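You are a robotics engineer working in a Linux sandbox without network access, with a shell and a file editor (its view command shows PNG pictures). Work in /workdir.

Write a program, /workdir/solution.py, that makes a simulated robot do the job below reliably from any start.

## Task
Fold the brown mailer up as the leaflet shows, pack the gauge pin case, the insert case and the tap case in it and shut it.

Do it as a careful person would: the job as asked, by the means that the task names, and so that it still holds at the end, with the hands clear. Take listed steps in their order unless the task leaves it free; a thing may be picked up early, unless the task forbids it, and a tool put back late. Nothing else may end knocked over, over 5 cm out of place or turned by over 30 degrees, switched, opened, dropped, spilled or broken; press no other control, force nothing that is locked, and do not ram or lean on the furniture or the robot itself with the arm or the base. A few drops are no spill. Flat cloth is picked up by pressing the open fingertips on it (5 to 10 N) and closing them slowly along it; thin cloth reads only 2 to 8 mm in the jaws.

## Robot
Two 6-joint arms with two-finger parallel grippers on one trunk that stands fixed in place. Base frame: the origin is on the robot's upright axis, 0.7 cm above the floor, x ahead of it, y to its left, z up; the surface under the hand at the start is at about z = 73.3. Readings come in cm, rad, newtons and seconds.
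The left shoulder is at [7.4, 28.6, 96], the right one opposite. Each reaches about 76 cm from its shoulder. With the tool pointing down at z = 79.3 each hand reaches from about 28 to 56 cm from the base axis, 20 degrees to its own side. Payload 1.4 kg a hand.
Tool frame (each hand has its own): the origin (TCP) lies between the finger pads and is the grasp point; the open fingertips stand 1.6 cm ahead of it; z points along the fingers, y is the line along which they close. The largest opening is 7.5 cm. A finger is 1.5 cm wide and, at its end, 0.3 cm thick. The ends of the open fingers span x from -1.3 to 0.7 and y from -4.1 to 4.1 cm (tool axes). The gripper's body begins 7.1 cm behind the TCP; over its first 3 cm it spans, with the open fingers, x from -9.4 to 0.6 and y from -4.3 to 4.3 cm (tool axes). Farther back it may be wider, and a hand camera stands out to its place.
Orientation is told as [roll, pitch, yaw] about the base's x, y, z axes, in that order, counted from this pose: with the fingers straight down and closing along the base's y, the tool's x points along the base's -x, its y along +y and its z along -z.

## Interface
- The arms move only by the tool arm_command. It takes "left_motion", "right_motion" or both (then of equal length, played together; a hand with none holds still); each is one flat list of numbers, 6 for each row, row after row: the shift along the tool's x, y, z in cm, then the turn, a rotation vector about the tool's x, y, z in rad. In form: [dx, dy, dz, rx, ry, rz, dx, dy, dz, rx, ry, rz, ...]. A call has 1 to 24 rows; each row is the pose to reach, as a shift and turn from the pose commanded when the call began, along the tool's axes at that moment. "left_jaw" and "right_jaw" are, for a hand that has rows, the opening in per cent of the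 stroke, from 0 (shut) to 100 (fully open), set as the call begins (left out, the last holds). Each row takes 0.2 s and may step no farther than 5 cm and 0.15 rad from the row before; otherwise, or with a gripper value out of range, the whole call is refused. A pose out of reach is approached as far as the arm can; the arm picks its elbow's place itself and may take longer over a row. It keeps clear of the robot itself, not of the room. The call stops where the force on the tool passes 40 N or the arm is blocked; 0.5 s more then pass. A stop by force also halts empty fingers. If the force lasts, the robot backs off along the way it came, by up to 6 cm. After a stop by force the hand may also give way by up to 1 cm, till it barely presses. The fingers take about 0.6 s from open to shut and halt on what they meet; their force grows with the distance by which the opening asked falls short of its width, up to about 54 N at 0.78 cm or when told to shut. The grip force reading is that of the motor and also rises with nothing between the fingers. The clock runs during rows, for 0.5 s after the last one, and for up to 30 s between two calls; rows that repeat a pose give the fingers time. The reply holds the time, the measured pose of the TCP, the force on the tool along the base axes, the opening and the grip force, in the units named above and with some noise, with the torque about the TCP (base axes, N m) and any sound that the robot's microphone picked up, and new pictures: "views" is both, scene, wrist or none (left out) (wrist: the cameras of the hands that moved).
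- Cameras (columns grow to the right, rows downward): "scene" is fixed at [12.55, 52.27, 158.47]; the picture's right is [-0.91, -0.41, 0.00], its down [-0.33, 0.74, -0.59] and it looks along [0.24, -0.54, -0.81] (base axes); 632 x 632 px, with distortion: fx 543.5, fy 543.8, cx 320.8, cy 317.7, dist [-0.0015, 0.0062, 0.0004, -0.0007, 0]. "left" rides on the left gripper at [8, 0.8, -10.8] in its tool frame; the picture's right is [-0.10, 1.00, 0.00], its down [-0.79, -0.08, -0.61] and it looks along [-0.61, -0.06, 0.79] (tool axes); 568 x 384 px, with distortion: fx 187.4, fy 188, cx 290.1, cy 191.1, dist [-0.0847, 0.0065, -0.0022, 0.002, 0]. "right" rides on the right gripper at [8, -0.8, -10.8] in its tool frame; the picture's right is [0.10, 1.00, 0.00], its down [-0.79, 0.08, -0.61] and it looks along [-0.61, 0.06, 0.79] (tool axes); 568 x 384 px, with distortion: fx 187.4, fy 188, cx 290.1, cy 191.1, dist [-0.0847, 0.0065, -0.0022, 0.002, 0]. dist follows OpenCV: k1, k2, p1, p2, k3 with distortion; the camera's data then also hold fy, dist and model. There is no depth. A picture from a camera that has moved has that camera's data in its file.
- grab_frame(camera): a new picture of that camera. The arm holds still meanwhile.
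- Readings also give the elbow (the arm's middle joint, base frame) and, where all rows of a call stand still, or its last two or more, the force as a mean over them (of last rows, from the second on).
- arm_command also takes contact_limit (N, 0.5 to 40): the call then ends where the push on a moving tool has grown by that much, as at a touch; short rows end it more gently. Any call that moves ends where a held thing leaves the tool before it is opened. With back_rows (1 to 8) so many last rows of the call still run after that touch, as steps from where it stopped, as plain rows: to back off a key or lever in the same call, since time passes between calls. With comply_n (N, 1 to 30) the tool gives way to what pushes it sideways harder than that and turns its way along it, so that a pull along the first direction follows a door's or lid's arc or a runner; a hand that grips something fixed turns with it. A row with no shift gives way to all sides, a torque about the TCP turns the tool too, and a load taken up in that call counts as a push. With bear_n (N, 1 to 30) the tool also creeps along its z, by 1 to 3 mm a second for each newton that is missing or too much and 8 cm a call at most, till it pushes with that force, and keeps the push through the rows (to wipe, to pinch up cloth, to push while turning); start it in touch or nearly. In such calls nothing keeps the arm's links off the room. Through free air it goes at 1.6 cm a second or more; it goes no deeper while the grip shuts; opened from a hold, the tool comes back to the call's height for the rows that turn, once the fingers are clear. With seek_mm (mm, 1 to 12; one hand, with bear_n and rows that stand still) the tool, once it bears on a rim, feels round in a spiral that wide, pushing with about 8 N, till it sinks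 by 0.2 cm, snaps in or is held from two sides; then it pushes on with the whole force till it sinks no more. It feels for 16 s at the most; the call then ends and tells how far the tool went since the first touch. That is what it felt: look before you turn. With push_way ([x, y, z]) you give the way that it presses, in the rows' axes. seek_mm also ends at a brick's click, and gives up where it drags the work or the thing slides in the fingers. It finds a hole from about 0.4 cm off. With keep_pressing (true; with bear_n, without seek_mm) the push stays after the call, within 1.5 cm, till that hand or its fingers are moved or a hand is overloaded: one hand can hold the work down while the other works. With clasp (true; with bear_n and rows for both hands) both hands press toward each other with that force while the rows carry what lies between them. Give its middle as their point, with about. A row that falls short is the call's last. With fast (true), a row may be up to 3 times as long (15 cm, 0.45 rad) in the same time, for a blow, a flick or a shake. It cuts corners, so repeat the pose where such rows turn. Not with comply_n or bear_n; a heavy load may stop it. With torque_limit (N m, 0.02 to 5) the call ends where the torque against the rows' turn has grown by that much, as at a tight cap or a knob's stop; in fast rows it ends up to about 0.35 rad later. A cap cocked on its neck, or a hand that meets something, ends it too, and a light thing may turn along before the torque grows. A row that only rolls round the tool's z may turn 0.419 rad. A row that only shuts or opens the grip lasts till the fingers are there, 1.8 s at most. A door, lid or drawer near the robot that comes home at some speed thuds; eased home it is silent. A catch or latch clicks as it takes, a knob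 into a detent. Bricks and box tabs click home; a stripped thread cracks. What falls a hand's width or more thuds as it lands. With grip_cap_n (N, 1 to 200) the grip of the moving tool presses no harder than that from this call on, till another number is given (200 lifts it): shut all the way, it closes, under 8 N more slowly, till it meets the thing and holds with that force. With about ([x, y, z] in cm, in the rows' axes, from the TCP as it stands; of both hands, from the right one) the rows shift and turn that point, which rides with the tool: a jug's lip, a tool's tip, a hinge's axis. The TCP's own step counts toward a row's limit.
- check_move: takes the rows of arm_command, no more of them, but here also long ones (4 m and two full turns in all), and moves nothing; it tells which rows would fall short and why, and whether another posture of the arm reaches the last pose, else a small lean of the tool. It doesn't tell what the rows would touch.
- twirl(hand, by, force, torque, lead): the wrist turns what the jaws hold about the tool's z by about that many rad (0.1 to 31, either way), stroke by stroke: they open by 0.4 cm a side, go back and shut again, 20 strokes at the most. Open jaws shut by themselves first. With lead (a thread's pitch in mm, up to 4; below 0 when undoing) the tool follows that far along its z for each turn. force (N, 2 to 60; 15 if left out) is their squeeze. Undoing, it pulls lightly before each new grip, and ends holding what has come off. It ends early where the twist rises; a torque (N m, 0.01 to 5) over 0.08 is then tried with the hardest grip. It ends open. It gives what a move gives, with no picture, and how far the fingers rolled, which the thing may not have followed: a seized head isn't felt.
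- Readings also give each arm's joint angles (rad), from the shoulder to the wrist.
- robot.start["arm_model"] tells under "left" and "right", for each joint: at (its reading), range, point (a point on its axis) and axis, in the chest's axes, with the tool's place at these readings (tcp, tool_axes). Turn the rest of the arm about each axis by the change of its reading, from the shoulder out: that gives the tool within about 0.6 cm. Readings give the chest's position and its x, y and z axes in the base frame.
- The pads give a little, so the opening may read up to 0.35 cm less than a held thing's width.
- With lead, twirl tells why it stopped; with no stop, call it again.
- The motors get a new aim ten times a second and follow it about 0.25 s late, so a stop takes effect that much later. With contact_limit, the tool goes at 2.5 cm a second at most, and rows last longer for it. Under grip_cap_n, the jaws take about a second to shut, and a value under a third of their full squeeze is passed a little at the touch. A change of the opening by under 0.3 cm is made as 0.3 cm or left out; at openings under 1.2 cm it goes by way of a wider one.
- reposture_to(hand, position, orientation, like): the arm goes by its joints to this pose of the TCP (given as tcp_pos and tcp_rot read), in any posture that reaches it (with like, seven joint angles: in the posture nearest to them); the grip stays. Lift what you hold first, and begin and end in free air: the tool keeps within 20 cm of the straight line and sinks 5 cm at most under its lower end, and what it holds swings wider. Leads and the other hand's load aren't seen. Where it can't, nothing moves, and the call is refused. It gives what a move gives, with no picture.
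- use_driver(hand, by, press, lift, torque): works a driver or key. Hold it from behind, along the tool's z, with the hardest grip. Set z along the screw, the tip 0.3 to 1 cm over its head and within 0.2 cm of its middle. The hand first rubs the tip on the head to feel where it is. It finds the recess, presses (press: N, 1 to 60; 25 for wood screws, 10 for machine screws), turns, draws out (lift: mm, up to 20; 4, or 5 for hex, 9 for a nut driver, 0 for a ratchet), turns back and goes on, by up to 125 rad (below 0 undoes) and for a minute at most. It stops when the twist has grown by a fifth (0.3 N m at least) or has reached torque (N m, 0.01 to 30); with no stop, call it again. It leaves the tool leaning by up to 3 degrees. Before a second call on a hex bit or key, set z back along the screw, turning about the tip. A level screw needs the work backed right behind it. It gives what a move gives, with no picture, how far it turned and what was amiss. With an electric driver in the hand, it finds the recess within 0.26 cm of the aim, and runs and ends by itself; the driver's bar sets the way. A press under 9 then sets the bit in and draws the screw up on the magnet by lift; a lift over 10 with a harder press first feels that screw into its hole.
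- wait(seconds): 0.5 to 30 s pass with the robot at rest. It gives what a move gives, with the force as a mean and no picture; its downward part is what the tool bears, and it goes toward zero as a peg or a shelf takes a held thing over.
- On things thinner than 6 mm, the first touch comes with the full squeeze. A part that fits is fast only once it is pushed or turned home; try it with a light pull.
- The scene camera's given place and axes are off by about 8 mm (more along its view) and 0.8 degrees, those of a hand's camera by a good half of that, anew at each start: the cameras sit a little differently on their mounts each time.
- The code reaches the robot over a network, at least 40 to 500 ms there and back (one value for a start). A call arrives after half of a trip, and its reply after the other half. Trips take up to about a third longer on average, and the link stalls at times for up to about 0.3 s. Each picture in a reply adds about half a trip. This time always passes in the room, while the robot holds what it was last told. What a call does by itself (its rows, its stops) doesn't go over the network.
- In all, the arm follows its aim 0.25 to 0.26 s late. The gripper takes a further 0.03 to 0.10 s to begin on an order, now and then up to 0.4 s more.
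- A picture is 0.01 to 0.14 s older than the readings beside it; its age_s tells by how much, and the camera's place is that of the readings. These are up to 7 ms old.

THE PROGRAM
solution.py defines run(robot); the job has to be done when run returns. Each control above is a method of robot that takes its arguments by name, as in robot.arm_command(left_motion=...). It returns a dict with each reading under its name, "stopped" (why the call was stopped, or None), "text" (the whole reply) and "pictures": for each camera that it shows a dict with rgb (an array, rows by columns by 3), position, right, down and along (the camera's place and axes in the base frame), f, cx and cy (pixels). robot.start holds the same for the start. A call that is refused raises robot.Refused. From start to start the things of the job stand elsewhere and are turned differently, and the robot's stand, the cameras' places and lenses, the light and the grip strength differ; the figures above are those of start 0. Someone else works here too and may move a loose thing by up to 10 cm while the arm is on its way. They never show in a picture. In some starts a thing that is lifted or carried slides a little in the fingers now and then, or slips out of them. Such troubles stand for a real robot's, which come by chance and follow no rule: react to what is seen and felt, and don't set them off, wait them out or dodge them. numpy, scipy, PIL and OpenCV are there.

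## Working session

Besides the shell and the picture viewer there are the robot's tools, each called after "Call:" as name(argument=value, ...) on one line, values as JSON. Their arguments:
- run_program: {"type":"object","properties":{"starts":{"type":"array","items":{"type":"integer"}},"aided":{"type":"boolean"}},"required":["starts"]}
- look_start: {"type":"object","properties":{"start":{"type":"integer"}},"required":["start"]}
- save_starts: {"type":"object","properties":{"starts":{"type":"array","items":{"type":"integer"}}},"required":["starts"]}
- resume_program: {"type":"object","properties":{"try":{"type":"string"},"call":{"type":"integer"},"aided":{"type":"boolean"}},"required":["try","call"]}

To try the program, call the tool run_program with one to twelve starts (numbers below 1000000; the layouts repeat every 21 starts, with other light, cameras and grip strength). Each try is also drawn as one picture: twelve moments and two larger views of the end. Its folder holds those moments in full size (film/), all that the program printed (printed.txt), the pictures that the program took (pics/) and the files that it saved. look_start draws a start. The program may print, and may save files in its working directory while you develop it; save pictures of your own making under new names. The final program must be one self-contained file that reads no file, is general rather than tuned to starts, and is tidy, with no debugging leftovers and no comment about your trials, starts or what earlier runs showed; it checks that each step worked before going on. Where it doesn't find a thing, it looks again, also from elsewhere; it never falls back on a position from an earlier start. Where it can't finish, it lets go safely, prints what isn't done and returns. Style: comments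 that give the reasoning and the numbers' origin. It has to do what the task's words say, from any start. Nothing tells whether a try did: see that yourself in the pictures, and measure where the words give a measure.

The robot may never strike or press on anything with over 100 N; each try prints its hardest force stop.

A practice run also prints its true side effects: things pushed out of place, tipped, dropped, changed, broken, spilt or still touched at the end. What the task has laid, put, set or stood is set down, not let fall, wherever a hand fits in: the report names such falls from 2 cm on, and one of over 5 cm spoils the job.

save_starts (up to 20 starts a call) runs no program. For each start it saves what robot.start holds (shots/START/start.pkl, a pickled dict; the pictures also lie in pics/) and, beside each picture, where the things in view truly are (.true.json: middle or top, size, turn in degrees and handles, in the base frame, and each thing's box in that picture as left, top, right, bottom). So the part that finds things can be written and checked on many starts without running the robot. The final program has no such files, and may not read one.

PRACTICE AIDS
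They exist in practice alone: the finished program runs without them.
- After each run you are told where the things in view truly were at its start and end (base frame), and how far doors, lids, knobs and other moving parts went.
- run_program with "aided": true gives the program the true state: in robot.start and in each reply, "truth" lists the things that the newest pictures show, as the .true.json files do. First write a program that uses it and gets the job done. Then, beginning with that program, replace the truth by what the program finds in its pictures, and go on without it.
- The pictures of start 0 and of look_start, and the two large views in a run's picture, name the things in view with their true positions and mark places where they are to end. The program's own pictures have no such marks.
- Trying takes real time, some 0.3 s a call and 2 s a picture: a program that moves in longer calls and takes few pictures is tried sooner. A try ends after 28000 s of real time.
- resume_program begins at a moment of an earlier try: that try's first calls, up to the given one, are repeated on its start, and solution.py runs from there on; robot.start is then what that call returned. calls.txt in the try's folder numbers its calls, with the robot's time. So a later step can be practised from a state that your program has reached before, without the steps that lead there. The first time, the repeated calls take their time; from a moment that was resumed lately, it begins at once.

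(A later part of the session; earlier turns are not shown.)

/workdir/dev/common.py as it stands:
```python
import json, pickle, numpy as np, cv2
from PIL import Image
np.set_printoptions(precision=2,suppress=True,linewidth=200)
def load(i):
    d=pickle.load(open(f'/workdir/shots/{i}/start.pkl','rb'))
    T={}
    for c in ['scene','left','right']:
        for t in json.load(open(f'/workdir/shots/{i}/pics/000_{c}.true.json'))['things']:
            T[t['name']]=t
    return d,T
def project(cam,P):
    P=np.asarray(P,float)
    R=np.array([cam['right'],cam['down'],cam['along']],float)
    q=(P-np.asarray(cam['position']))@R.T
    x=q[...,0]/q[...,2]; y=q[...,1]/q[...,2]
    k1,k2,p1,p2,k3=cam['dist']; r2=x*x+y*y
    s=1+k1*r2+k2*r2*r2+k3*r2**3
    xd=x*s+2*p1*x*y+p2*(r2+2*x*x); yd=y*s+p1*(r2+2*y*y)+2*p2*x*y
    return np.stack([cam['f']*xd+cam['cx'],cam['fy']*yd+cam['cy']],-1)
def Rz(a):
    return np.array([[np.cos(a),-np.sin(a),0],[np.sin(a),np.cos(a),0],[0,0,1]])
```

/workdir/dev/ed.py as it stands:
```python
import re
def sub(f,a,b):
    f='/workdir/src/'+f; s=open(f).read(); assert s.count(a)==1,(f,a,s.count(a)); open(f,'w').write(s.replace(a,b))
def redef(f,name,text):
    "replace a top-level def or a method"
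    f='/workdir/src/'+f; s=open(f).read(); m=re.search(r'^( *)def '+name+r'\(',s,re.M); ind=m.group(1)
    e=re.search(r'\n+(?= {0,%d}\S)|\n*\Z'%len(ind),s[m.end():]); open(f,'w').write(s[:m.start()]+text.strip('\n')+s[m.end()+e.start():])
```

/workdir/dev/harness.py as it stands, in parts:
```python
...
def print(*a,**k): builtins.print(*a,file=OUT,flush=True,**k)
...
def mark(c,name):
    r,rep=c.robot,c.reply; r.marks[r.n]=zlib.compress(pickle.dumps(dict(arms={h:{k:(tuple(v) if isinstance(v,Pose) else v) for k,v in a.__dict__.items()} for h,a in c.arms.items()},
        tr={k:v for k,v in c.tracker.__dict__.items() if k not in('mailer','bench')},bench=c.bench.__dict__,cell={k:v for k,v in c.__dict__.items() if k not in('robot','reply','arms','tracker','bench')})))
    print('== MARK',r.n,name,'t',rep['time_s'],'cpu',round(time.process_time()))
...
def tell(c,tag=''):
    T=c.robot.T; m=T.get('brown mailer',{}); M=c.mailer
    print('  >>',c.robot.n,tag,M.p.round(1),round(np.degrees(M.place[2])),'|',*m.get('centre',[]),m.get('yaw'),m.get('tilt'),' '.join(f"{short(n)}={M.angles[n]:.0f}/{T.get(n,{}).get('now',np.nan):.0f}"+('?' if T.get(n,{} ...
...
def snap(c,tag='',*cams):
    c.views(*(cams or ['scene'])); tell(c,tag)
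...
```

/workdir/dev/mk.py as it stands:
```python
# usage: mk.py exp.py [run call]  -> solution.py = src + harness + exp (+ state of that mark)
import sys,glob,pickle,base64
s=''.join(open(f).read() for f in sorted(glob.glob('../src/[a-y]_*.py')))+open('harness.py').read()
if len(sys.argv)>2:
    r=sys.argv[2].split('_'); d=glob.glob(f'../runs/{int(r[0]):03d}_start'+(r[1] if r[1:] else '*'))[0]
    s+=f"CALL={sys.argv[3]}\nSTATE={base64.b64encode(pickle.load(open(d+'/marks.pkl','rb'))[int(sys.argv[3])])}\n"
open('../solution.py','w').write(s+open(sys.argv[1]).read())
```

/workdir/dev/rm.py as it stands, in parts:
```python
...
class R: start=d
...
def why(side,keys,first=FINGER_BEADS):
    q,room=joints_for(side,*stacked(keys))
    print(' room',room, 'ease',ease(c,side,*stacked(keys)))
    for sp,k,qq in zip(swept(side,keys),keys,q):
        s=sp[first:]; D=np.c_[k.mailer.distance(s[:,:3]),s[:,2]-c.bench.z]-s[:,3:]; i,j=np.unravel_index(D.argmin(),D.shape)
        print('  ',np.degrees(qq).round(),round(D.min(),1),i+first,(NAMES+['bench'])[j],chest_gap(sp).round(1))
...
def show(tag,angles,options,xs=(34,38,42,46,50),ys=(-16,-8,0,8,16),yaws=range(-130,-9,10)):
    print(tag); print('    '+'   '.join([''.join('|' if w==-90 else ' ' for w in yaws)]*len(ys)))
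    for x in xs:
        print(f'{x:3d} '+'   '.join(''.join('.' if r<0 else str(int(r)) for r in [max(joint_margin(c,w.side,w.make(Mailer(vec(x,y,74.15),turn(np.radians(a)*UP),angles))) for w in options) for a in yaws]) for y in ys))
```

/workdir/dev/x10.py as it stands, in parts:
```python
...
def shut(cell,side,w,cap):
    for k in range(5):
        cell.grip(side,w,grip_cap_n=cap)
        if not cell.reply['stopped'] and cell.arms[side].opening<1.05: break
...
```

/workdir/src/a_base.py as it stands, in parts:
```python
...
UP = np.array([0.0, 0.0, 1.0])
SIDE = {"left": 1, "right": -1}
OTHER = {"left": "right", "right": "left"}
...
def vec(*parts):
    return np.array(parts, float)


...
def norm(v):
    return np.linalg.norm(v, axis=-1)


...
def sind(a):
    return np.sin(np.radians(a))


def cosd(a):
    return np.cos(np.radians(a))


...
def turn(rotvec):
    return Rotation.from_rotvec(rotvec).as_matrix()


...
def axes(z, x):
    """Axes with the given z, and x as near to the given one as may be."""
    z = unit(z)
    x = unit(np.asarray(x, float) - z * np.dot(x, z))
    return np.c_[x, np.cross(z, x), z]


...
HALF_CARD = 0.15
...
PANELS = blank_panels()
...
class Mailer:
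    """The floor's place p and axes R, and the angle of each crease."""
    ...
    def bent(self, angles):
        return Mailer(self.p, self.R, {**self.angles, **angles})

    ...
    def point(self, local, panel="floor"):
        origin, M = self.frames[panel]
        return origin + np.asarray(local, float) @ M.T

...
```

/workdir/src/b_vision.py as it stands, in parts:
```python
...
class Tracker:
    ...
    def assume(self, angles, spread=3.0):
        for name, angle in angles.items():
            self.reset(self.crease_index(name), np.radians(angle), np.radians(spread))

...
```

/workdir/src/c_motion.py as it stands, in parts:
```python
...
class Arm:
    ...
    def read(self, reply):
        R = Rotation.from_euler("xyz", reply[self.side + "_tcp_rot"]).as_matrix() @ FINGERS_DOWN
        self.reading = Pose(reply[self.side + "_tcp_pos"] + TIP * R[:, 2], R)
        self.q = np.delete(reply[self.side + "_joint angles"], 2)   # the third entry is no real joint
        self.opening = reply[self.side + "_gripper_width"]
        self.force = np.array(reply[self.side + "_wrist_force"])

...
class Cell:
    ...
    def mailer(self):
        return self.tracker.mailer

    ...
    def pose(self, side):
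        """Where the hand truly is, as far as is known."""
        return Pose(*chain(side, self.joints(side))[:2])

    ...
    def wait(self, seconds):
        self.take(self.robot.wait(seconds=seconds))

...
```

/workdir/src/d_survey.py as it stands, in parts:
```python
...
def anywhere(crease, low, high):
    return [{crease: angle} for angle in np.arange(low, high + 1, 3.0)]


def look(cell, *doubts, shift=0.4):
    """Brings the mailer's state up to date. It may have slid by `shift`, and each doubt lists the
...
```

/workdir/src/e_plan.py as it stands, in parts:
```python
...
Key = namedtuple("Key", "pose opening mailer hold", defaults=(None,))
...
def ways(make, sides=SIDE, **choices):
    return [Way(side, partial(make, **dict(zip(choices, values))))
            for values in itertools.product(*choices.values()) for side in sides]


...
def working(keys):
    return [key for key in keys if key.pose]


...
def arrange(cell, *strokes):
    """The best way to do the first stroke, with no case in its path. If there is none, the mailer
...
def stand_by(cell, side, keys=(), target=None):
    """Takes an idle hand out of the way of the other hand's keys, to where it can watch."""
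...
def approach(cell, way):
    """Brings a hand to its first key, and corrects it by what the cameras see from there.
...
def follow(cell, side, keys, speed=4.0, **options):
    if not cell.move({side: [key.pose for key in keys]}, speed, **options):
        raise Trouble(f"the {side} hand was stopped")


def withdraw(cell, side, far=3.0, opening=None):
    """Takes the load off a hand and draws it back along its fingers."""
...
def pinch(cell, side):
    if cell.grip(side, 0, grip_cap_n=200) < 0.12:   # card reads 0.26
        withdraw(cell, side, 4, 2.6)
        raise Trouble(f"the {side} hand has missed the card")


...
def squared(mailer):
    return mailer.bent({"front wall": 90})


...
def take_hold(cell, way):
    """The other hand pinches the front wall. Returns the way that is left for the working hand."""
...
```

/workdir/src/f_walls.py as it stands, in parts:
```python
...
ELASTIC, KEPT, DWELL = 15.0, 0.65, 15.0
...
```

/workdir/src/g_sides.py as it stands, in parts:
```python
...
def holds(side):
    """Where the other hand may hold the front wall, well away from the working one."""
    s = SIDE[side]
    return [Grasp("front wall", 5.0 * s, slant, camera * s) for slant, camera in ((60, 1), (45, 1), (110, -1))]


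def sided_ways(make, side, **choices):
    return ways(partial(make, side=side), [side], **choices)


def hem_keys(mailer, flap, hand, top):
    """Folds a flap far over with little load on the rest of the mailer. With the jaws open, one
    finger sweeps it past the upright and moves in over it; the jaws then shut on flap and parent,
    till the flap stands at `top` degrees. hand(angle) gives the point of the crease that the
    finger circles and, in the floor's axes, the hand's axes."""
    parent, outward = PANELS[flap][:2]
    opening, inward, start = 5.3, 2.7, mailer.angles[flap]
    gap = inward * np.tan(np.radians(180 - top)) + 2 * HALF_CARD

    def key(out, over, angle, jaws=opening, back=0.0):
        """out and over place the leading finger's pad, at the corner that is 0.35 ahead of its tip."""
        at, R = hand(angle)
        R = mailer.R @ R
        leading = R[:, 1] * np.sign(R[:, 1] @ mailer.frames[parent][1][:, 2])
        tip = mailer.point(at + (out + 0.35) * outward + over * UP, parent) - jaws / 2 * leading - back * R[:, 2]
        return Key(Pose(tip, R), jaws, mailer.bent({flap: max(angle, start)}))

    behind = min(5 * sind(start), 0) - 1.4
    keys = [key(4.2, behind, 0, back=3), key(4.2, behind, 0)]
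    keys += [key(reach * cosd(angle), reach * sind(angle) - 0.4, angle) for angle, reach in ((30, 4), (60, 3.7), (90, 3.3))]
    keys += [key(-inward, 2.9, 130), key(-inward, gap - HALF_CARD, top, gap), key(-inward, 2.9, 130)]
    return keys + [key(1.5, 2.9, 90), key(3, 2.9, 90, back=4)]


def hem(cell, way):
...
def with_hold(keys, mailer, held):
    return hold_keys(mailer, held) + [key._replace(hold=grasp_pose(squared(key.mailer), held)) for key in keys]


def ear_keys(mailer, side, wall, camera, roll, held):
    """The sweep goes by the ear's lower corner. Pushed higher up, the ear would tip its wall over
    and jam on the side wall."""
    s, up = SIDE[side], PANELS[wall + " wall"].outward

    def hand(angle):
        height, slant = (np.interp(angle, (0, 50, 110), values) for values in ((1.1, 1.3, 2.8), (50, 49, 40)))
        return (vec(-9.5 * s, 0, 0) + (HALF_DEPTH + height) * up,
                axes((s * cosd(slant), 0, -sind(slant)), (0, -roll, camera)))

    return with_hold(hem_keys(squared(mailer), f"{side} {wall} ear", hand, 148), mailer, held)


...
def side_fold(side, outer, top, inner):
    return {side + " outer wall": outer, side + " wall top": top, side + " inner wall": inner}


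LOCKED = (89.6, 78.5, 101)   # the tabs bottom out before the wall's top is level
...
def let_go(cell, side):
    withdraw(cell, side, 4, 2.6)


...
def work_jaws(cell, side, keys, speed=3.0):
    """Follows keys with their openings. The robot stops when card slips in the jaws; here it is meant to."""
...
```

```bash
cd /workdir/dev; f=$(ls -d ../runs/* | tail -1); cat $f/out.txt | cut -c1-200 | tail -50; cat rm.py; sed -n '/^class Tracker/,$p' ../src/b_vision.py
```

```text
  carry left {'slant': 75, 'along': -4, 'camera': -1} [  46.     -4.   -130.01] goal [  46.     -4.   -130.01]
    576 l carried at [-6.  -1.   3.6] err [0.2 0.2 0.2] [ 0. -1.  1.] F [-6. -8. -1.] T [-1. -7. 13.] w 0.25
  >> 582 carried 0.80 [46.3 -4.2 74.1] -129 | 46.7 -4.6 74.2 -130.0 0 FW=90/89 BW=89/90 RFE=85/90 RBE=91/nan? ROW=89/90? RWT=78/87 RIW=101/93? RLW=-0/-4 LFE=85/90? LBE=89/90? LOW=89/90 LWT=78/82 LIW=1
  pack {'name': 'tap case', 'slant': 25, 'side': 'right', 'yaw': 0}
  pick tap case right {'slant': 25, 'flip': 3.141592653589793, 'tilt': 0, 'room': 2.6}
  cs 586 tap c 0.69 [ 57.4 -27.4] 51 | [57.7, -27.4, 74.9] 51.0 0
TROUBLE the tap case is not where it was
  pack {'name': 'tap case', 'slant': 25, 'side': 'right', 'yaw': 0}
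  pick tap case right {'slant': 25, 'flip': 3.141592653589793, 'tilt': 0, 'room': 2.6}
  cs 589 tap c 0.70 [ 57.3 -27.3] 52 | [57.7, -27.4, 74.9] 51.0 0
    596 r gripped 19.7 at [11.  23.2  0.4] err [ 0.1  0.  -0. ] [ 0. -0. -0.] F [-0. -1.  2.] T [-6. -5.  6.] w 2.56
  slid 0.8491884366968211
    615 r down at [-2.8 -2.1  1. ] err [-0.4 -0.2  0.2] [-0.  0.  0.] F [-4.  3.  6.] T [  7. -18.  -2.] w 2.56
  cs 618 tap c 0.77 [47.  -0.1] 52 | [47.3, -1.2, 75.2] 51.0 0 [-3.6 -2.1  0.1] [-3.  -1.7  1. ]
== MARK 621 tap case t 933.7 cpu 3
  pack {'name': 'tap case', 'slant': 25, 'side': 'right', 'yaw': 0}
  pick tap case right {'slant': 25, 'flip': 3.141592653589793, 'tilt': 0, 'room': 0.7}
  cs 625 tap c 0.66 [47.1 -0.9] 50 | [47.3, -1.2, 75.2] 51.0 0 [-3.  -1.4  0.1] [-3.  -1.7  1. ]
    630 r gripped 18.7 at [-3.  -1.4  0.8] err [-0.1  0.   0.1] [ 0.  0. -0.] F [0. 0. 3.] T [-9. -6. -1.] w 2.56
  slid 9.243229209572243
    655 r down at [31.5 13.7  0.4] err [0.2 0.3 0. ] [-0. -1. -0.] F [-1. -1.  4.] T [-15. -10.   1.] w 2.56
  cs 658 tap c 0.70 [ 36.9 -37.2] 168 | [37.1, -37.0, 74.9] 168.0 0
== MARK 658 tap case t 988.0 cpu 4
  pack {'name': 'tap case', 'slant': 25, 'side': 'right', 'yaw': 0}
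  pick tap case right {'slant': 25, 'flip': 3.141592653589793, 'tilt': 0, 'room': 2.6}
  cs 661 tap c 0.67 [ 36.8 -37.1] 168 | [37.1, -37.0, 74.9] 168.0 0
    666 r gripped 20.7 at [31.6 13.4  0.3] err [ 0.  -0.  -0.1] [0. 0. 0.] F [-0. -1.  3.] T [-2. -3. -0.] w 2.56
  slid 1.3083039662849094
    684 r down at [-2.8 -1.8  0.8] err [-0.4  0.1  0. ] [ 0.  0. -0.] F [-3.  1.  3.] T [ -5. -22.  -5.] w 2.56
  cs 687 tap c 0.77 [47.2 -0.3] 51 | [47.4, -1.3, 75.2] 50.0 0 [-3.6 -1.9  0.1] [-3.  -1.6  1. ]
== MARK 690 tap case t 1024.5 cpu 4
== MARK 690 end t 1024.5 cpu 4
exec(open('env.py').read())
from common import load
d,T=load(3)
class R: start=d
c=Cell(R); c.bench.edge=20; c.bench.z=74
def why(side,keys,first=FINGER_BEADS):
    q,room=joints_for(side,*stacked(keys))
    print(' room',room, 'ease',ease(c,side,*stacked(keys)))
    for sp,k,qq in zip(swept(side,keys),keys,q):
        s=sp[first:]; D=np.c_[k.mailer.distance(s[:,:3]),s[:,2]-c.bench.z]-s[:,3:]; i,j=np.unravel_index(D.argmin(),D.shape)
        print('  ',np.degrees(qq).round(),round(D.min(),1),i+first,(NAMES+['bench'])[j],chest_gap(sp).round(1))
if 0:
  m=Mailer(vec(42,0,74.15),turn(np.radians(-90)*UP),{'back wall':42})
  for w in ways(partial(wall_keys, name='back wall', start=44, top=147),['left'], end=(-13,), slant=(48, 40), yielding=(30,)):
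    why(w.side,w.make(m))
def show(tag,angles,options,xs=(34,38,42,46,50),ys=(-16,-8,0,8,16),yaws=range(-130,-9,10)):
    print(tag); print('    '+'   '.join([''.join('|' if w==-90 else ' ' for w in yaws)]*len(ys)))
    for x in xs:
        print(f'{x:3d} '+'   '.join(''.join('.' if r<0 else str(int(r)) for r in [max(joint_margin(c,w.side,w.make(Mailer(vec(x,y,74.15),turn(np.radians(a)*UP),angles))) for w in options) for a in yaws]) for y in ys))
class Tracker:
    """A Kalman filter over all that the pictures can tell.

    It holds each arm's joint offsets (a steady part, and one that drifts with the posture), how
    each camera sits, the bench's height, and the mailer's pose and crease angles.
    """

    AT = spans(left_offset=6, left_drift=6, left_mount=6, right_offset=6, right_drift=6, right_mount=6,
               scene=6, bench=1, place=3, lift=3, creases=len(CREASES))
    DRIFT = np.radians(vec(0.12, 0.15, 0.15, 0.25, 0.25, 0.3))

    def __init__(self, start, poses):
        self.bench = Bench()
        self.grey, self.given, self.posture = {}, {}, {}
        for name, picture in start["pictures"].items():
            view = View(name, picture)
            p, R = poses[name][:2] if name in SIDE else (np.zeros(3), np.eye(3))
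            self.given[name] = ((view.p - p) @ R, R.T @ view.R)
        # The spreads are those that the robot's description names.
        arm = np.r_[np.radians([0.7, 0.7, 0.7, 1.8, 1.8, 1.8]), self.DRIFT, [0.5] * 3, [0.007] * 3]
        spread = np.r_[arm, arm, [1.0] * 3, [0.014] * 3, 1.0, np.full(6 + len(CREASES), 0.002)]
        self.x = np.zeros(len(spread))
        self.x[self.AT["bench"]] = self.bench.z
        self.P = np.diag(spread ** 2)
        self.refresh()

    def part(self, name):
        return self.x[self.AT[name]]

    def offset(self, side):
        """True joint angles minus their readings."""
        return self.part(side + "_offset") + self.part(side + "_drift")

    def refresh(self):
        (x, y, yaw), (lift, roll, pitch) = self.part("place"), self.part("lift")
        self.bench.z = self.part("bench")[0]
        self.mailer = Mailer(vec(x, y, self.bench.z + HALF_CARD + lift), turn([roll, pitch, 0]) @ turn(yaw * UP),
                             dict(zip(CREASES, np.degrees(self.part("creases")))))

    def reset(self, index, value, spread):
        self.x[index] = value
        self.P[index, :] = self.P[:, index] = 0
        self.P[index, index] = np.square(spread)
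        self.refresh()

    def crease_index(self, name):
        return self.AT["creases"][CREASES.index(name)]

    def assume(self, angles, spread=3.0):
        for name, angle in angles.items():
            self.reset(self.crease_index(name), np.radians(angle), np.radians(spread))

    def expect(self, mailer, spread):
        """Sets the floor's pose. Off the bench, its height and tilt are uncertain too."""
        lift = np.r_[mailer.p[2] - self.bench.z - HALF_CARD, turn_of(mailer.R @ turn(-mailer.place[2] * UP))[:2]]
        aloft = norm(lift * [1, 20, 20]) > 0.8
        self.reset(self.AT["place"], mailer.place, spread * vec(1, 1, 0.08))
        self.reset(self.AT["lift"], lift * aloft, vec(0.8, 0.06, 0.06) * aloft + 0.002)

    def moved_to(self, side, q):
        """The drift is forgotten over about a radian of joint travel."""
        keep = np.exp(-norm(q - self.posture.get(side, q)))
        at = self.AT[side + "_drift"]
        self.posture[side] = q
        self.x[at] *= keep
        self.P[at, :] *= keep
        self.P[:, at] *= keep
        self.P[at, at] += (1 - keep ** 2) * self.DRIFT ** 2

    def aim(self, view):
        """Puts a view's camera where it is believed to be. Returns the state's entries that move
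        it, and for each the twist (turn, shift of the origin) that it gives the camera."""
        p, R = self.given[view.name]
        if view.name in SIDE:
            arm = chain(view.name, view.q + self.offset(view.name))
            error, pivot, M = self.part(view.name + "_mount"), arm.p, arm.R
            view.p = pivot + M @ turn(error[3:]) @ (p + error[:3])
        else:
            error, M = self.part("scene"), np.eye(3)
            view.p = pivot = p + error[:3]
        view.R = M @ turn(error[3:]) @ R
        twists = np.r_[np.c_[np.zeros((3, 3)), M.T], np.c_[M.T, np.cross(pivot, M.T)]]
        if view.name not in SIDE:
            return self.AT["scene"], twists
        joints = np.c_[arm.axes, np.cross(arm.points, arm.axes)]
        return np.concatenate([self.AT[view.name + k] for k in ("_offset", "_drift", "_mount")]), \
            np.r_[joints, joints, twists]

    def view(self, name, picture, spheres):
        view = View(name, picture, self.grey.get(name))
        view.q = self.posture.get(name)
        self.aim(view)
        view.mask_out(spheres, self.bench)
        return view

    def find_fingertips(self, view, opening):
        """The open fingertips, a known way apart, show where the camera sits on its hand."""
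        self.aim(view)
        arm = chain(view.name, view.q + self.offset(view.name))
        found, scores = zip(*(fingertip_pixel(view, arm, opening, sign) for sign in (1, -1)))
        if min(scores) < 0.8:
            return None
        corners = arm.p + vec((0.55, opening / 2 + 0.07, 0), (0.55, -opening / 2 - 0.07, 0)) @ arm.R.T
        off_ray = [np.eye(3) - np.outer(ray, ray) for ray in view.rays(np.array(found))]
        camera = np.linalg.solve(sum(off_ray), sum(M @ corner for M, corner in zip(off_ray, corners)))
        return self.part(view.name + "_mount")[:3] + (camera - view.p) @ arm.R

    def search_place(self, views, shift, swing, panels=EVERY_PANEL):
        """Slides and turns the mailer by up to so much, till its panels show as card in all views."""
        mailer, rng = self.mailer, np.random.default_rng(0)
        points = mailer.spread(FACE_POINT, FACE_PANEL)[panels[FACE_PANEL]] - mailer.p
        span = vec(shift, shift, swing)
        tries = np.r_[np.zeros((1, 3)), rng.uniform(-1, 1, (int(200 + 40 * shift ** 2 * swing), 3)) * span]
        for scatter in (1.2, 0.6, 0.3, 0):
            moved = points @ turn(tries[:, 2:] * UP).transpose(0, 2, 1) + mailer.p + (tries * [1, 1, 0])[:, None]
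            votes = np.hstack([sample(view.vote, view.project(moved) / GRID) for view in views])
            # Bench where card should be speaks clearly; card may be any panel, so it counts less.
            score = np.minimum(votes, 0.25 * votes).sum(-1) - np.square(tries / span).sum(-1)
            best = tries[np.argsort(-score)[:12]]
            tries = np.r_[best, np.repeat(best, 25, 0) + rng.normal(0, scatter, (300, 3)) * [1, 1, 0.08]]
        self.x[self.AT["place"]] += best[0]
        self.refresh()

    def likeliest(self, views, shapes, moving):
        """Of shapes that differ in the moving panels, the one that agrees best with the pictures."""
        scores = np.zeros(len(shapes))
        corners = np.concatenate([shape.point(PANELS[name].outline, name)
                                  for shape in shapes[::4] + shapes[-1:] for name in np.array(NAMES)[moving]])
        for view in views:
            rays, vote = view.rays(view.pixels).reshape(-1, 3), view.vote.ravel()
            middle = unit(unit(corners - view.p).mean(0))
            near = (vote != 0) & (rays @ middle > (unit(corners - view.p) @ middle).min() - 0.005)
            rays, vote, light = rays[near], vote[near], view.light[::GRID, ::GRID].ravel()[near]
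            behind, steady = card_hits(self.mailer, view.p, rays, ~moving)
            pixel = norm(corners - view.p).mean() / view.f[0]
            for k, shape in enumerate(shapes):
                # Each panel should show as card, and in one shade; its edges should show as edges.
                depth, panel = card_hits(shape, view.p, rays, moving)
                panel = np.where(depth < behind, panel, steady)
                area = vote[panel >= 0].sum()
                for index in np.unique(panel[(panel >= 0) & (vote > 0.5)]):
                    shades = light[(panel == index) & (vote > 0.5)]
                    area -= 0.8 * np.minimum(abs(shades - np.median(shades)) / 0.25, 1).sum()
                edges = visible_edges(shape, view, moving)
                distinct = np.unique(np.int32(edges.uv * pixel / 0.5) @ [1, 9999], return_index=True)[1]
                strength = edge_strength(view, edges, int(np.clip(0.15 / pixel, 2, 4))).max(1, initial=0)[distinct]
                scores[k] += area * (GRID * pixel) ** 2 + 0.6 * (np.minimum(strength, 1) - 0.5).sum()
        self.scores = scores
        return shapes[np.argmax(scores)]

    def choose(self, views, folds):
        """Of several settings of the same creases, takes the one that suits the pictures best."""
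        best = self.likeliest(views, [self.mailer.bent(fold) for fold in folds], swinging(folds[0]))
        self.assume({name: best.angles[name] for name in folds[0]}, 4.0)

    def fit(self, views, reaches=(0.8, 0.5, 0.3, 0.25)):
        """Pulls the whole state to the edges found within so many cm of the expected ones.
        Returns the share of the outline that was found."""
        prior, known = self.x.copy(), np.linalg.inv(self.P)
        for reach in reaches:
            H, g = known.copy(), known @ (prior - self.x)
            matched, expected = 0, 1
            for view in views:
                index, twists = self.aim(view)
                edges = visible_edges(self.mailer, view)
                if len(edges.uv) < 5:
                    continue
                miss, found = self.edge_misses(view, edges, reach)
                # Each edge point's motion across its line of sight, for each entry of the state.
                lever = np.c_[np.cross(edges.point, edges.across), edges.across]
                J = np.zeros((len(miss), len(self.x)))
                J[:, index] = -lever @ twists.T
                self.fill_mailer_columns(J, edges)
                # Neighbouring points err alike, so each counts as a ninth of a measurement.
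                error = np.hypot(0.05, 0.5 * norm(edges.point - view.p) / view.f[0]) * np.where(edges.silhouette, 1, 2)
                weight = found / (1 + (miss / np.maximum(reach / 3, error)) ** 2) / (3 * error) ** 2
                H += J.T @ (J * weight[:, None])
                g += J.T @ (weight * miss)
                matched += (found & edges.silhouette & (abs(miss) < 0.2)).sum()
                expected += edges.silhouette.sum()
            self.x += np.linalg.solve(H, g)
            self.refresh()
        self.P = np.linalg.inv(H)
        for view in views:
            self.aim(view)
        return matched / expected

    @staticmethod
    def edge_misses(view, edges, reach):
        """How far (cm) across each expected edge the best real one lies, and whether there is one."""
        scale = ((view.project(edges.point + 0.05 * edges.across) - edges.uv) * edges.normal).sum(-1) / 0.05
        limit = np.clip(reach * scale, 2.5, 30)
        steps = np.arange(-int(limit.max()) - 1, int(limit.max()) + 2)
        strength = edge_strength(view, edges, steps[-1])
        at = np.argmax(strength * np.maximum(1 - 0.5 * (steps / limit[:, None]) ** 2, 0) * (abs(steps) <= limit[:, None]), 1)
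        rows, at = np.arange(len(at)), np.clip(at, 1, len(steps) - 2)
        before, peak, after = (strength[rows, at + k] for k in (-1, 0, 1))
        fraction = np.clip((after - before) / np.maximum(4 * peak - 2 * before - 2 * after, 1e-3), -1, 1)
        return (steps[at] + fraction) / scale, peak > 0.5

    def fill_mailer_columns(self, J, edges):
        mailer = self.mailer
        moment = np.cross(edges.point - mailer.p, edges.across)
        J[:, self.AT["bench"]] = edges.across[:, 2:]
        J[:, self.AT["place"]] = np.c_[edges.across[:, :2], moment[:, 2]]
        J[:, self.AT["lift"]] = np.c_[edges.across[:, 2], moment[:, :2]]
        for name in CREASES:
            panel = PANELS[name]
            axis = mailer.frames[name][1] @ vec(panel.outward[1], -panel.outward[0], 0)
            on = CARRIED[name][edges.panel]
            arm = edges.point[on] - mailer.point(panel.outward * panel.crease, name)
            J[on, self.crease_index(name)] = np.cross(arm, edges.across[on]) @ axis
```

```bash
cd /workdir/dev
python3 - <<'E'
exec(open('ed.py').read())
sub('g_sides.py','def hem_keys(mailer, flap, hand, top):','def hem_keys(mailer, flap, hand, top, lever):')
sub('g_sides.py','''finger circles and, in the floor's axes, the hand's axes."""''','''finger circles, at first `lever` away, and the hand's axes in those of the floor."""''')
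sub('g_sides.py','''    keys = [key(4.2, behind, 0, back=3), key(4.2, behind, 0)]
    keys += [key(reach * cosd(angle), reach * sind(angle) - 0.4, angle) for angle, reach in ((30, 4), (60, 3.7), (90, 3.3))]
''','''    keys = [key(lever, behind, 0, back=3), key(lever, behind, 0)]
    keys += [key(reach * cosd(angle), reach * sind(angle) - 0.4, angle)
             for angle, reach in ((30, lever - 0.2), (60, lever - 0.5), (90, 3.3))]
''')
sub('g_sides.py','hand, 148), mailer','hand, 148, 4.2), mailer')
E
cat > ../src/i_lid.py <<'E'


# ------------------------------------------------------------------ the lid

TUCK = "tuck flap"


def tuck_keys(mailer, side, slant, camera, sway, held):
    """Pinches the flap from the side and turns it forward, while the lid sways back. It is to rest
    well short of square: only then does it press on the front wall and keep the lid shut."""
    s, lid, tuck = SIDE[side], mailer.angles["lid"], mailer.angles[TUCK]
    fingers = vec(s * cosd(slant), -sind(slant), 0)

    def key(lid, tuck, opening, back=0.0):
        shape = mailer.bent({"lid": lid, TUCK: tuck})
        tip = vec(-5.8 * s, PANELS[TUCK].crease + 2.6, 0) - back * fingers
        return Key(shape.pose(tip, fingers, (0, camera, 0), panel=TUCK), opening, shape)

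    keys = [key(lid, tuck, 3.0, 5), key(lid, tuck, 3.0)]
    keys += [key(*angles, 0.3) for angles in np.linspace((lid, tuck), (-sway, 115), 6)[1:]]
    return with_hold(keys + [key(0, 62, 2.6), key(0, 62, 2.6, 5)], mailer, held)


def tuck_ways():
    return [way for side in SIDE for way in
            sided_ways(tuck_keys, side, sway=(0, 12), slant=(35, 20, 0), camera=(1, -1), held=holds(side))
            if way.make.keywords["camera"] < 0 or way.make.keywords["slant"] > 30]


def fold_tuck(cell):
    way = arrange(cell, tuck_ways(), *map(wing_ways, SIDE)); print('  tuck',way.make.keywords)
    side = way.side
    keys = approach(cell, take_hold(cell, way))
    follow(cell, side, keys[1:2])
    pinch(cell, side)
    follow(cell, side, keys[2:-2], 6)
    cell.wait(DWELL); hand(cell,side,'top'); snap(cell,'top')
    follow(cell, side, keys[-4:-1:2], 7)
    withdraw(cell, side, 5, 2.6)
    let_go(cell, OTHER[side])
    cell.tracker.assume({"lid": 0}, 6)
    look(cell, anywhere(TUCK, 0, 100), shift=1.5); tell(cell,f'{cell.match:.2f}')


def wing_keys(mailer, side, slant, camera, held, top):
    """The sweep starts low on the wing, where it has little leverage on the lid."""
    s, M = SIDE[side], mailer.R.T @ mailer.frames["lid"][1]

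    def hand(angle):
        return (vec(-8.7 * s, PANELS["lid"].crease + np.interp(angle, (0, 50, 110), (4.5, 4.7, 5.5)), 0),
                M @ axes((s * cosd(slant), -sind(slant), 0), (0, camera, 0)))

    return with_hold(hem_keys(squared(mailer), side + " lid wing", hand, top, 3.8), mailer, held)


def wing_ways(side, top=157):
    return sided_ways(partial(wing_keys, top=top), side, slant=(30, 40, 20), camera=(1, -1), held=holds(side))


def fold_wing(cell, side):
    way = arrange(cell, wing_ways(side), wing_ways(OTHER[side])); print('  wing',way.make.keywords)
    hem(cell, take_hold(cell, way))
    let_go(cell, OTHER[side])
    cell.tracker.assume({"lid": cell.mailer.angles["lid"]}, 5)
    look(cell, anywhere(side + " lid wing", -20, 120), shift=1.5); tell(cell,f'{cell.match:.2f}')


def lid_keys(mailer, camera, lean, tucked=114):
    """One fingertip on the flap draws the lid forward. The other lands on the lid, and the jaws bend the
    flap till its edge passes inside the front wall (104 degrees at least). That finger then shuts the lid."""
    crease = PANELS[TUCK].crease

    def key(shape, tip, finger, tilt, opening, push=(0, 0, 0)):
        """The tip is that of the front finger (-1) or of the back one (1); they point `tilt` to the back."""
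        fingers = cosd(lean) * vec(0, sind(tilt), -cosd(tilt)) - vec(camera * sind(lean), 0, 0)
        middle = tip - finger * opening / 2 * vec(0, cosd(tilt), sind(tilt)) - 0.5 * abs(sind(lean)) * fingers
        return Key(mailer.pose(middle, fingers, (camera, 0, 0), push), opening, shape)

    def touches(lid, tuck):
        shape = mailer.bent({"lid": lid, TUCK: tuck})
        points = [shape.point((0, crease + along, -HALF_CARD), panel) for along, panel in ((3.3, TUCK), (-3.3, "lid"))]
        return shape, *((points - mailer.p) @ mailer.R)

    def astride(lid, tuck, lift=0.0, push=0.0):
        shape, front, back = touches(lid, tuck)
        tilt = max(lid + tuck / 2 - 90, -5)
        return key(shape, front + lift * UP, -1, tilt, norm(back - front), push * vec(0, sind(lid), -cosd(lid)))

    def on_lid(lid, tilt, opening, lift=0.0, press=0.0):
        shape, _, back = touches(lid, 180 - lid)
        return key(shape, back + lift * UP, 1, tilt, opening, -press * UP)

    lid, tuck = mailer.angles["lid"], mailer.angles[TUCK]
    keys = [astride(lid, tuck, 3)] + [astride(*angles) for angles in np.linspace((lid, tuck), (44, 82), 4)]
    keys += [astride(46, 98, push=0.5)] + [astride(lid, tucked, push=1) for lid in (47, 58, 69)]
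    return keys + [on_lid(72, 10, 5.5, press=1), on_lid(80, 0, 6, press=2), on_lid(90, 0, 6, press=8), on_lid(90, 0, 6, 3)]


def lid_ways():
    return ways(lid_keys, lean=(0, 20, -20), camera=(1, -1))


def shut_lid(cell):
    way = arrange(cell, lid_ways()); print('  lid',way.side,way.make.keywords)
    side = way.side
    stand_by(cell, OTHER[side], way.make(cell.mailer))
    keys = approach(cell, way)
    for key in keys[1:-1]:
        work_jaws(cell, side, [key]); snap(cell,'',OTHER[side],'scene')
    cell.wait(DWELL)
    follow(cell, side, keys[-1:])
    cell.tracker.assume({"lid": 90, TUCK: 90}, 3); snap(cell,'up')
    stand_by(cell, side)
    look(cell, shift=1.5); tell(cell,f'{cell.match:.2f}')
E
cat > t.py <<'E'
exec(open('rm.py').read())
A={'front wall':90,'back wall':90,**{f'{s} {w} ear':90 for s in SIDE for w in('front','back')},**side_fold('left',*LOCKED),**side_fold('right',*LOCKED)}
K=dict(xs=(36,42,48),ys=(-8,0,8),yaws=range(-150,-29,10))
for sl,cam in((35,1),(35,-1),(20,-1),(0,-1)):
    show(f'tuck {sl} {cam}',A,[w for w in tuck_ways() if w.side=='left' and w.make.keywords['slant']==sl and w.make.keywords['camera']==cam],**K)
A[TUCK]=65
show('wing',A,wing_ways('left'),**K)
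A.update({s+' lid wing':93 for s in SIDE})
show('lid',A,[w for w in lid_ways() if w.side=='left'],**K)
E
time python3 t.py
```

```text
tuck 35 1
          |               |               |      
 36 .............   .............   .............
 42 .............   .............   .............
 48 .............   .............   .............
tuck 35 -1
          |               |               |      
 36 .............   .............   .............
 42 .............   .............   .............
 48 .............   .............   .............
tuck 20 -1
          |               |               |      
 36 .............   .............   .............
 42 .............   .............   .............
 48 .............   .............   .............
tuck 0 -1
          |               |               |      
 36 .....0.......   .............   .............
 42 .....00......   .............   .............
 48 ......110....   .......0.....   .............
wing
          |               |               |      
 36 ....1333330..   ....0333330..   .....133330..
 42 .....1333332.   .....0333332.   ......233331.
 48 ......33331..   ......13331..   .......332...
lid
          |               |               |      
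 36 ........0121.   ....001233211   10..021233211
 42 ...........0.   .........1233   1.....1013333
 48 .............   ............0   ..........013
real	0m36.437s
user	0m36.493s
sys	0m0.068s
```

```bash
cd /workdir/dev; cat > t.py <<'E'
exec(open('rm.py').read())
A={'front wall':90,'back wall':90,**{f'{s} {w} ear':90 for s in SIDE for w in('front','back')},**side_fold('left',*LOCKED),**side_fold('right',*LOCKED)}
for yaw in (-90,-65):
  m=Mailer(vec(42,0,74.15),turn(np.radians(yaw)*UP),A)
  for sl,cam in((35,1),(20,-1),(0,-1)):
    print(yaw,sl,cam); why('left',working(tuck_keys(m,'left',sl,cam,12,holds('left')[1]))[0:7:2])
E
python3 t.py
```

```text
-90 35 1
 room [ 0.38  0.23  0.36 -0.28] ease -2.7952317558600837
   [ 4. 34. 87. 53. 35. 96.] 9.4 41 left lid wing 13.9
   [ 10.  27. 110.  10.  39. 105.] 4.4 41 left lid wing 14.7
   [ 11.  29. 133. -49.  45.  97.] 3.7 45 left lid wing 14.5
   [  11.   54.  130. -104.   46.   87.] 2.1 44 left lid wing 11.0
-90 20 -1
 room [ 0.33  0.44  0.55 -0.35] ease -3.538173892951997
   [  5.  30.  88.  47.  21. -75.] 10.2 38 left lid wing 14.4
   [ 13.  21. 114.  -0.  27. -63.] 5.5 38 tuck flap 15.4
   [ 15.  23. 140. -56.  34. -77.] 5.5 38 tuck flap 12.7
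   [  15.   54.  137. -108.   35.  -96.] 2.9 34 left lid wing 9.5
-90 0 -1
 room [-0.01  0.12  0.13  0.02] ease -0.11574334242754097
   [  1.  37. 117. -64.   1.   0.] 7.1 38 left lid wing 13.5
   [  9.  36. 122. -68.   9. -21.] 3.7 54 left lid wing 13.7
   [  9.  39. 129. -78.   9. -62.] 2.8 34 left lid wing 13.2
   [   9.   51.  126.  -87.    9. -103.] 0.7 34 left lid wing 11.5
-65 35 1
 room [-0.31 -0.28  0.13 -0.56] ease -5.577327875016291
   [  6.   4. 132.   8.  45. 136.] 9.4 41 left lid wing 16.2
   [ 15.   9. 141. -22.  60. 134.] 4.4 41 left lid wing 14.9
   [ 21.  20. 154. -69.  78. 110.] 3.7 45 left lid wing 6.5
   [  21.   53.  150. -120.   81.   81.] 2.1 44 left lid wing 3.5
-65 20 -1
 room [ 0.62  0.6   0.26 -0.56] ease -5.587070076685434
   [  8.   1. 134. -11.  38. -28.] 10.2 38 left lid wing 16.2
   [ 20.   5. 141. -32.  54. -36.] 5.5 38 tuck flap 15.4
   [ 29.  17. 156. -73.  72. -66.] 5.5 38 tuck flap 6.0
   [  30.   54.  151. -120.   74. -101.] 2.9 34 left lid wing 1.6
-65 0 -1
 room [ 0.13  0.12 -0.1  -0.32] ease -3.224131802481922
   [  3.  21. 150. -81.  28.   0.] 7.1 38 left lid wing 9.4
   [ 13.  23. 147. -81.  38. -21.] 3.7 54 left lid wing 9.5
   [ 17.  31. 152. -94.  42. -62.] 2.8 34 left lid wing 5.8
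   [  17.   47.  149. -106.   42. -103.] 0.7 34 left lid wing 5.0
```

```bash
cd /workdir/dev; cat > t.py <<'E'
exec(open('rm.py').read())
A={'front wall':90,'back wall':90,**{f'{s} {w} ear':90 for s in SIDE for w in('front','back')},**side_fold('left',*LOCKED),**side_fold('right',*LOCKED)}
K=dict(xs=(38,44,50),ys=(-12,-4,4),yaws=range(-150,-29,10))
for sw in (25,38):
  for sl,cam in((35,1),(40,-1),(25,-1),(10,-1)):
    show(f'tuck sway {sw} slant {sl} {cam}',A,sided_ways(tuck_keys, 'left', sway=(sw,), slant=(sl,), camera=(cam,), held=holds('left')),**K)
E
time python3 t.py
```

```text
tuck sway 25 slant 35 1
          |               |               |      
 38 ....10.......   ....00.......   .....0.......
 44 .....1.......   .....20......   ......0......
 50 .............   ......1......   ......11.....
tuck sway 25 slant 40 -1
          |               |               |      
 38 .....0.......   .............   .............
 44 ......100011.   .....0.......   .............
 50 .......221...   .......000...   .............
tuck sway 25 slant 25 -1
          |               |               |      
 38 ....10.......   .............   .............
 44 .....2100.00.   .....10......   .............
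 50 ......2211...   ......100....   ......00.....
tuck sway 25 slant 10 -1
          |               |               |      
 38 ....110......   .....0.......   .............
 44 .....1210....   .....11......   ......0......
 50 ......2211...   ......110....   .......10....
tuck sway 38 slant 35 1
          |               |               |      
 38 ....10.......   ....030......   .....120.....
 44 .....1.......   .....20......   ......31.....
 50 .............   ......1......   ......11.....
tuck sway 38 slant 40 -1
          |               |               |      
 38 .....32221000   .....21100..0   .....10......
 44 ......322111.   .....0322211.   ......210000.
 50 .......221...   .......321...   .......322...
tuck sway 38 slant 25 -1
          |               |               |      
 38 ....132100...   .....210.....   .....01......
 44 .....2322121.   .....1310000.   ......210....
 50 ......2332...   ......2321...   ......0321...
tuck sway 38 slant 10 -1
          |               |               |      
 38 ....1220.....   .....11......   ......0......
 44 .....1321000.   .....1110....   ......01.....
 50 ......2332...   ......1321...   .......110...
real	0m22.622s
user	0m22.750s
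sys	0m0.068s
```

```bash
cd /workdir/dev; python3 - <<'E'
exec(open('ed.py').read())
sub('i_lid.py','def tuck_keys(mailer, side, slant, camera, sway, held):','def tuck_keys(mailer, side, slant, camera, held):')
sub('i_lid.py','(-sway, 115)','(-38, 115)')
sub('i_lid.py','[key(0, 62, 2.6), key(0, 62, 2.6, 5)]','[key(10, 58, 0.3), key(-4, 62, 2.6), key(-4, 62, 2.6, 5)]')
redef('i_lid.py','tuck_ways','''def tuck_ways():
    return [way for side in SIDE for way in sided_ways(tuck_keys, side, slant=(25, 38), camera=(-1, 1), held=holds(side))]
''')
sub('i_lid.py','''    follow(cell, side, keys[2:-2], 6)
''','''    follow(cell, side, keys[2:-3], 6)
''')
sub('i_lid.py','keys[-4:-1:2]','keys[-3:-1]')
sub('i_lid.py','''    cell.tracker.assume({"lid": 0}, 6)''','''    cell.tracker.assume({"lid": -4}, 6)''')
E
cat > x9.py <<'E'
def main(c):
    A=lambda n:c.mailer.angles[n]
    if A(TUCK)<45: fold_tuck(c); mark(c,'tuck')
    for s in SIDE:
        if A(s+' lid wing')<80: fold_wing(c,s); mark(c,'wing')
    shut_lid(c)
E
python3 mk.py x9.py 44_3 690 && time python3 dry.py 3; grep -v '^    \|>>' ../tmp/out.txt | cut -c1-220 | tail -14
```

```text
  tuck {'side': 'right', 'slant': 38, 'camera': -1, 'held': Grasp(panel='front wall', along=-5.0, slant=60, camera=-1)}
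== MARK 731 tuck t 45.599999999999994 cpu 4
  carry left {'slant': 75, 'along': -4, 'camera': -1} [ 44.    -0.   -90.01] goal [ 44.     0.   -90.01]
  wing {'top': 157, 'side': 'left', 'slant': 30, 'camera': -1, 'held': Grasp(panel='front wall', along=5.0, slant=60, camera=1)}
== MARK 784 wing t 99.3 cpu 12
  wing {'top': 157, 'side': 'right', 'slant': 30, 'camera': 1, 'held': Grasp(panel='front wall', along=-5.0, slant=60, camera=-1)}
== MARK 817 wing t 136.79999999999998 cpu 15
  carry left {'slant': 75, 'along': -4, 'camera': -1} [ 40.   0. -40.] goal [ 40.   0. -40.]
  lid left {'lean': 20, 'camera': -1}
== MARK 895 end t 199.49999999999994 cpu 23
real	0m18.350s
user	0m23.088s
sys	0m0.475s
```

Call:
resume_program(try="044_start3", call=690, aided=true)

```text
start 3: the program ran to its end; ended at 1368 s after 254 calls; force stops 0; side effects: none; picture: runs/045_start3/film.png
truly, at the start (base frame, cm): brown mailer middle [42.0, 0.8, 74.2], turned -110.0 degrees; gauge pin case middle [44.8, -24.6, 74.9], turned -126.0 degrees; brown mailer inside top [42.4, 0.6, 74.4], turned -110.0 degrees; insert case middle [55.7, 45.8, 74.9], turned -39.0 degrees; tap case middle [61.0, -29.6, 74.9], turned -155.0 degrees; brown mailer front wall middle [34.2, 3.6, 74.2], turned to 0.0 degrees (shut 90.0, open 0.0); brown mailer left front ear middle [38.4, 14.7, 74.2], turned to -0.0 degrees (shut 90.0, open 0.0); brown mailer right front ear middle [30.3, -7.6, 74.2], turned to -0.0 degrees (shut 90.0, open 0.0); brown mailer left outer wall middle [46.4, 12.8, 74.2], turned to -0.0 degrees (shut 90.0, open 0.0); brown mailer left wall top middle [47.5, 15.8, 74.2], turned to 0.0 degrees (shut 90.0, open 0.0); brown mailer right outer wall middle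 [37.7, -11.2, 74.2], turned to -0.0 degrees (shut 90.0, open 0.0); brown mailer left inner wall middle [48.6, 18.8, 74.2], turned to 0.0 degrees (shut 90.0, open 0.0); brown mailer right wall top middle [36.6, -14.3, 74.2], turned to 0.0 degrees (shut 90.0, open 0.0); brown mailer back wall middle [49.8, -2.1, 74.2], turned to -0.0 degrees (shut 90.0, open 0.0); brown mailer right inner wall middle [35.5, -17.2, 74.2], turned to 0.0 degrees (shut 90.0, open 0.0); brown mailer left back ear middle [53.7, 9.1, 74.2], turned to 0.0 degrees (shut 90.0, open 0.0)
truly, at the end (base frame, cm): brown mailer middle [41.0, -0.3, 74.2], turned -120.0 degrees; gauge pin case middle [38.8, -5.3, 75.2], turned 149.0 degrees; brown mailer inside top [41.4, -0.5, 74.4], turned -120.0 degrees; insert case middle [44.6, -0.4, 75.2], turned -119.0 degrees; tap case middle [41.1, 3.1, 75.2], turned -119.0 degrees; brown mailer right lid wing middle [36.8, -10.3, 83.5], turned to -11.6 degrees (shut 90.0, open 0.0); brown mailer right wall top middle [36.3, -8.5, 80.0], turned to 93.7 degrees (shut 90.0, open 0.0); brown mailer right outer wall middle [36.2, -8.8, 77.2], turned to 89.5 degrees (shut 90.0, open 0.0); brown mailer right inner wall middle [36.5, -8.2, 77.1], turned to 85.6 degrees (shut 90.0, open 0.0); brown mailer lid middle [41.9, -0.8, 83.1], turned to 52.5 degrees (shut 90.0, open 0.0); brown mailer tuck flap middle [36.2, 2.5, 85.4], turned to 55.0 degrees (shut 90.0, open 0.0); brown mailer left lid wing middle [47.5, 8.4, 83.6], turned to -15.6 degrees (shut 90.0, open 0.0); brown mailer left wall top middle [45.7, 8.0, 80.1], turned to 87.0 degrees (shut 90.0, open 0.0); brown mailer back wall middle [45.7, -2.9, 77.1], turned to 91.2 degrees (shut 90.0, open 0.0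); brown mailer left outer wall middle [45.9, 8.3, 77.2], turned to 89.5 degrees (shut 90.0, open 0.0); brown mailer front wall middle [36.4, 2.4, 77.1], turned to 90.8 degrees (shut 90.0, open 0.0)
truly, parts that move: brown mailer front wall turns from 90 (shut) to 0 (open) degrees: 0 at the start, 0 to 91.3 on the way, 90.8 at the end; brown mailer left front ear turns from 90 (shut) to 0 (open) degrees: -0 at the start, -0 to 89.5 on the way, 89.5 at the end; brown mailer right front ear turns from 90 (shut) to 0 (open) degrees: -0 at the start, -0 to 89.5 on the way, 89.5 at the end; brown mailer left outer wall turns from 90 (shut) to 0 (open) degrees: -0 at the start, -0 to 89.6 on the way, 89.5 at the end; brown mailer left wall top turns from 90 (shut) to 0 (open) degrees: 0 at the start, 0 to 87 on the way, 87 at the end; brown mailer right outer wall turns from 90 (shut) to 0 (open) degrees: -0 at the start, -0 to 89.5 on the way, 89.5 at the end; brown mailer left inner wall turns from 90 (shut) to 0 (open) degrees: 0 at the start, 0 to 97.8 on the way, 94.3 at the end; brown mailer right wall top turns from 90 (shut) to 0 (open) degrees: 0 at the start, 0 to 93.7 on the way, 93.7 at the end
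```

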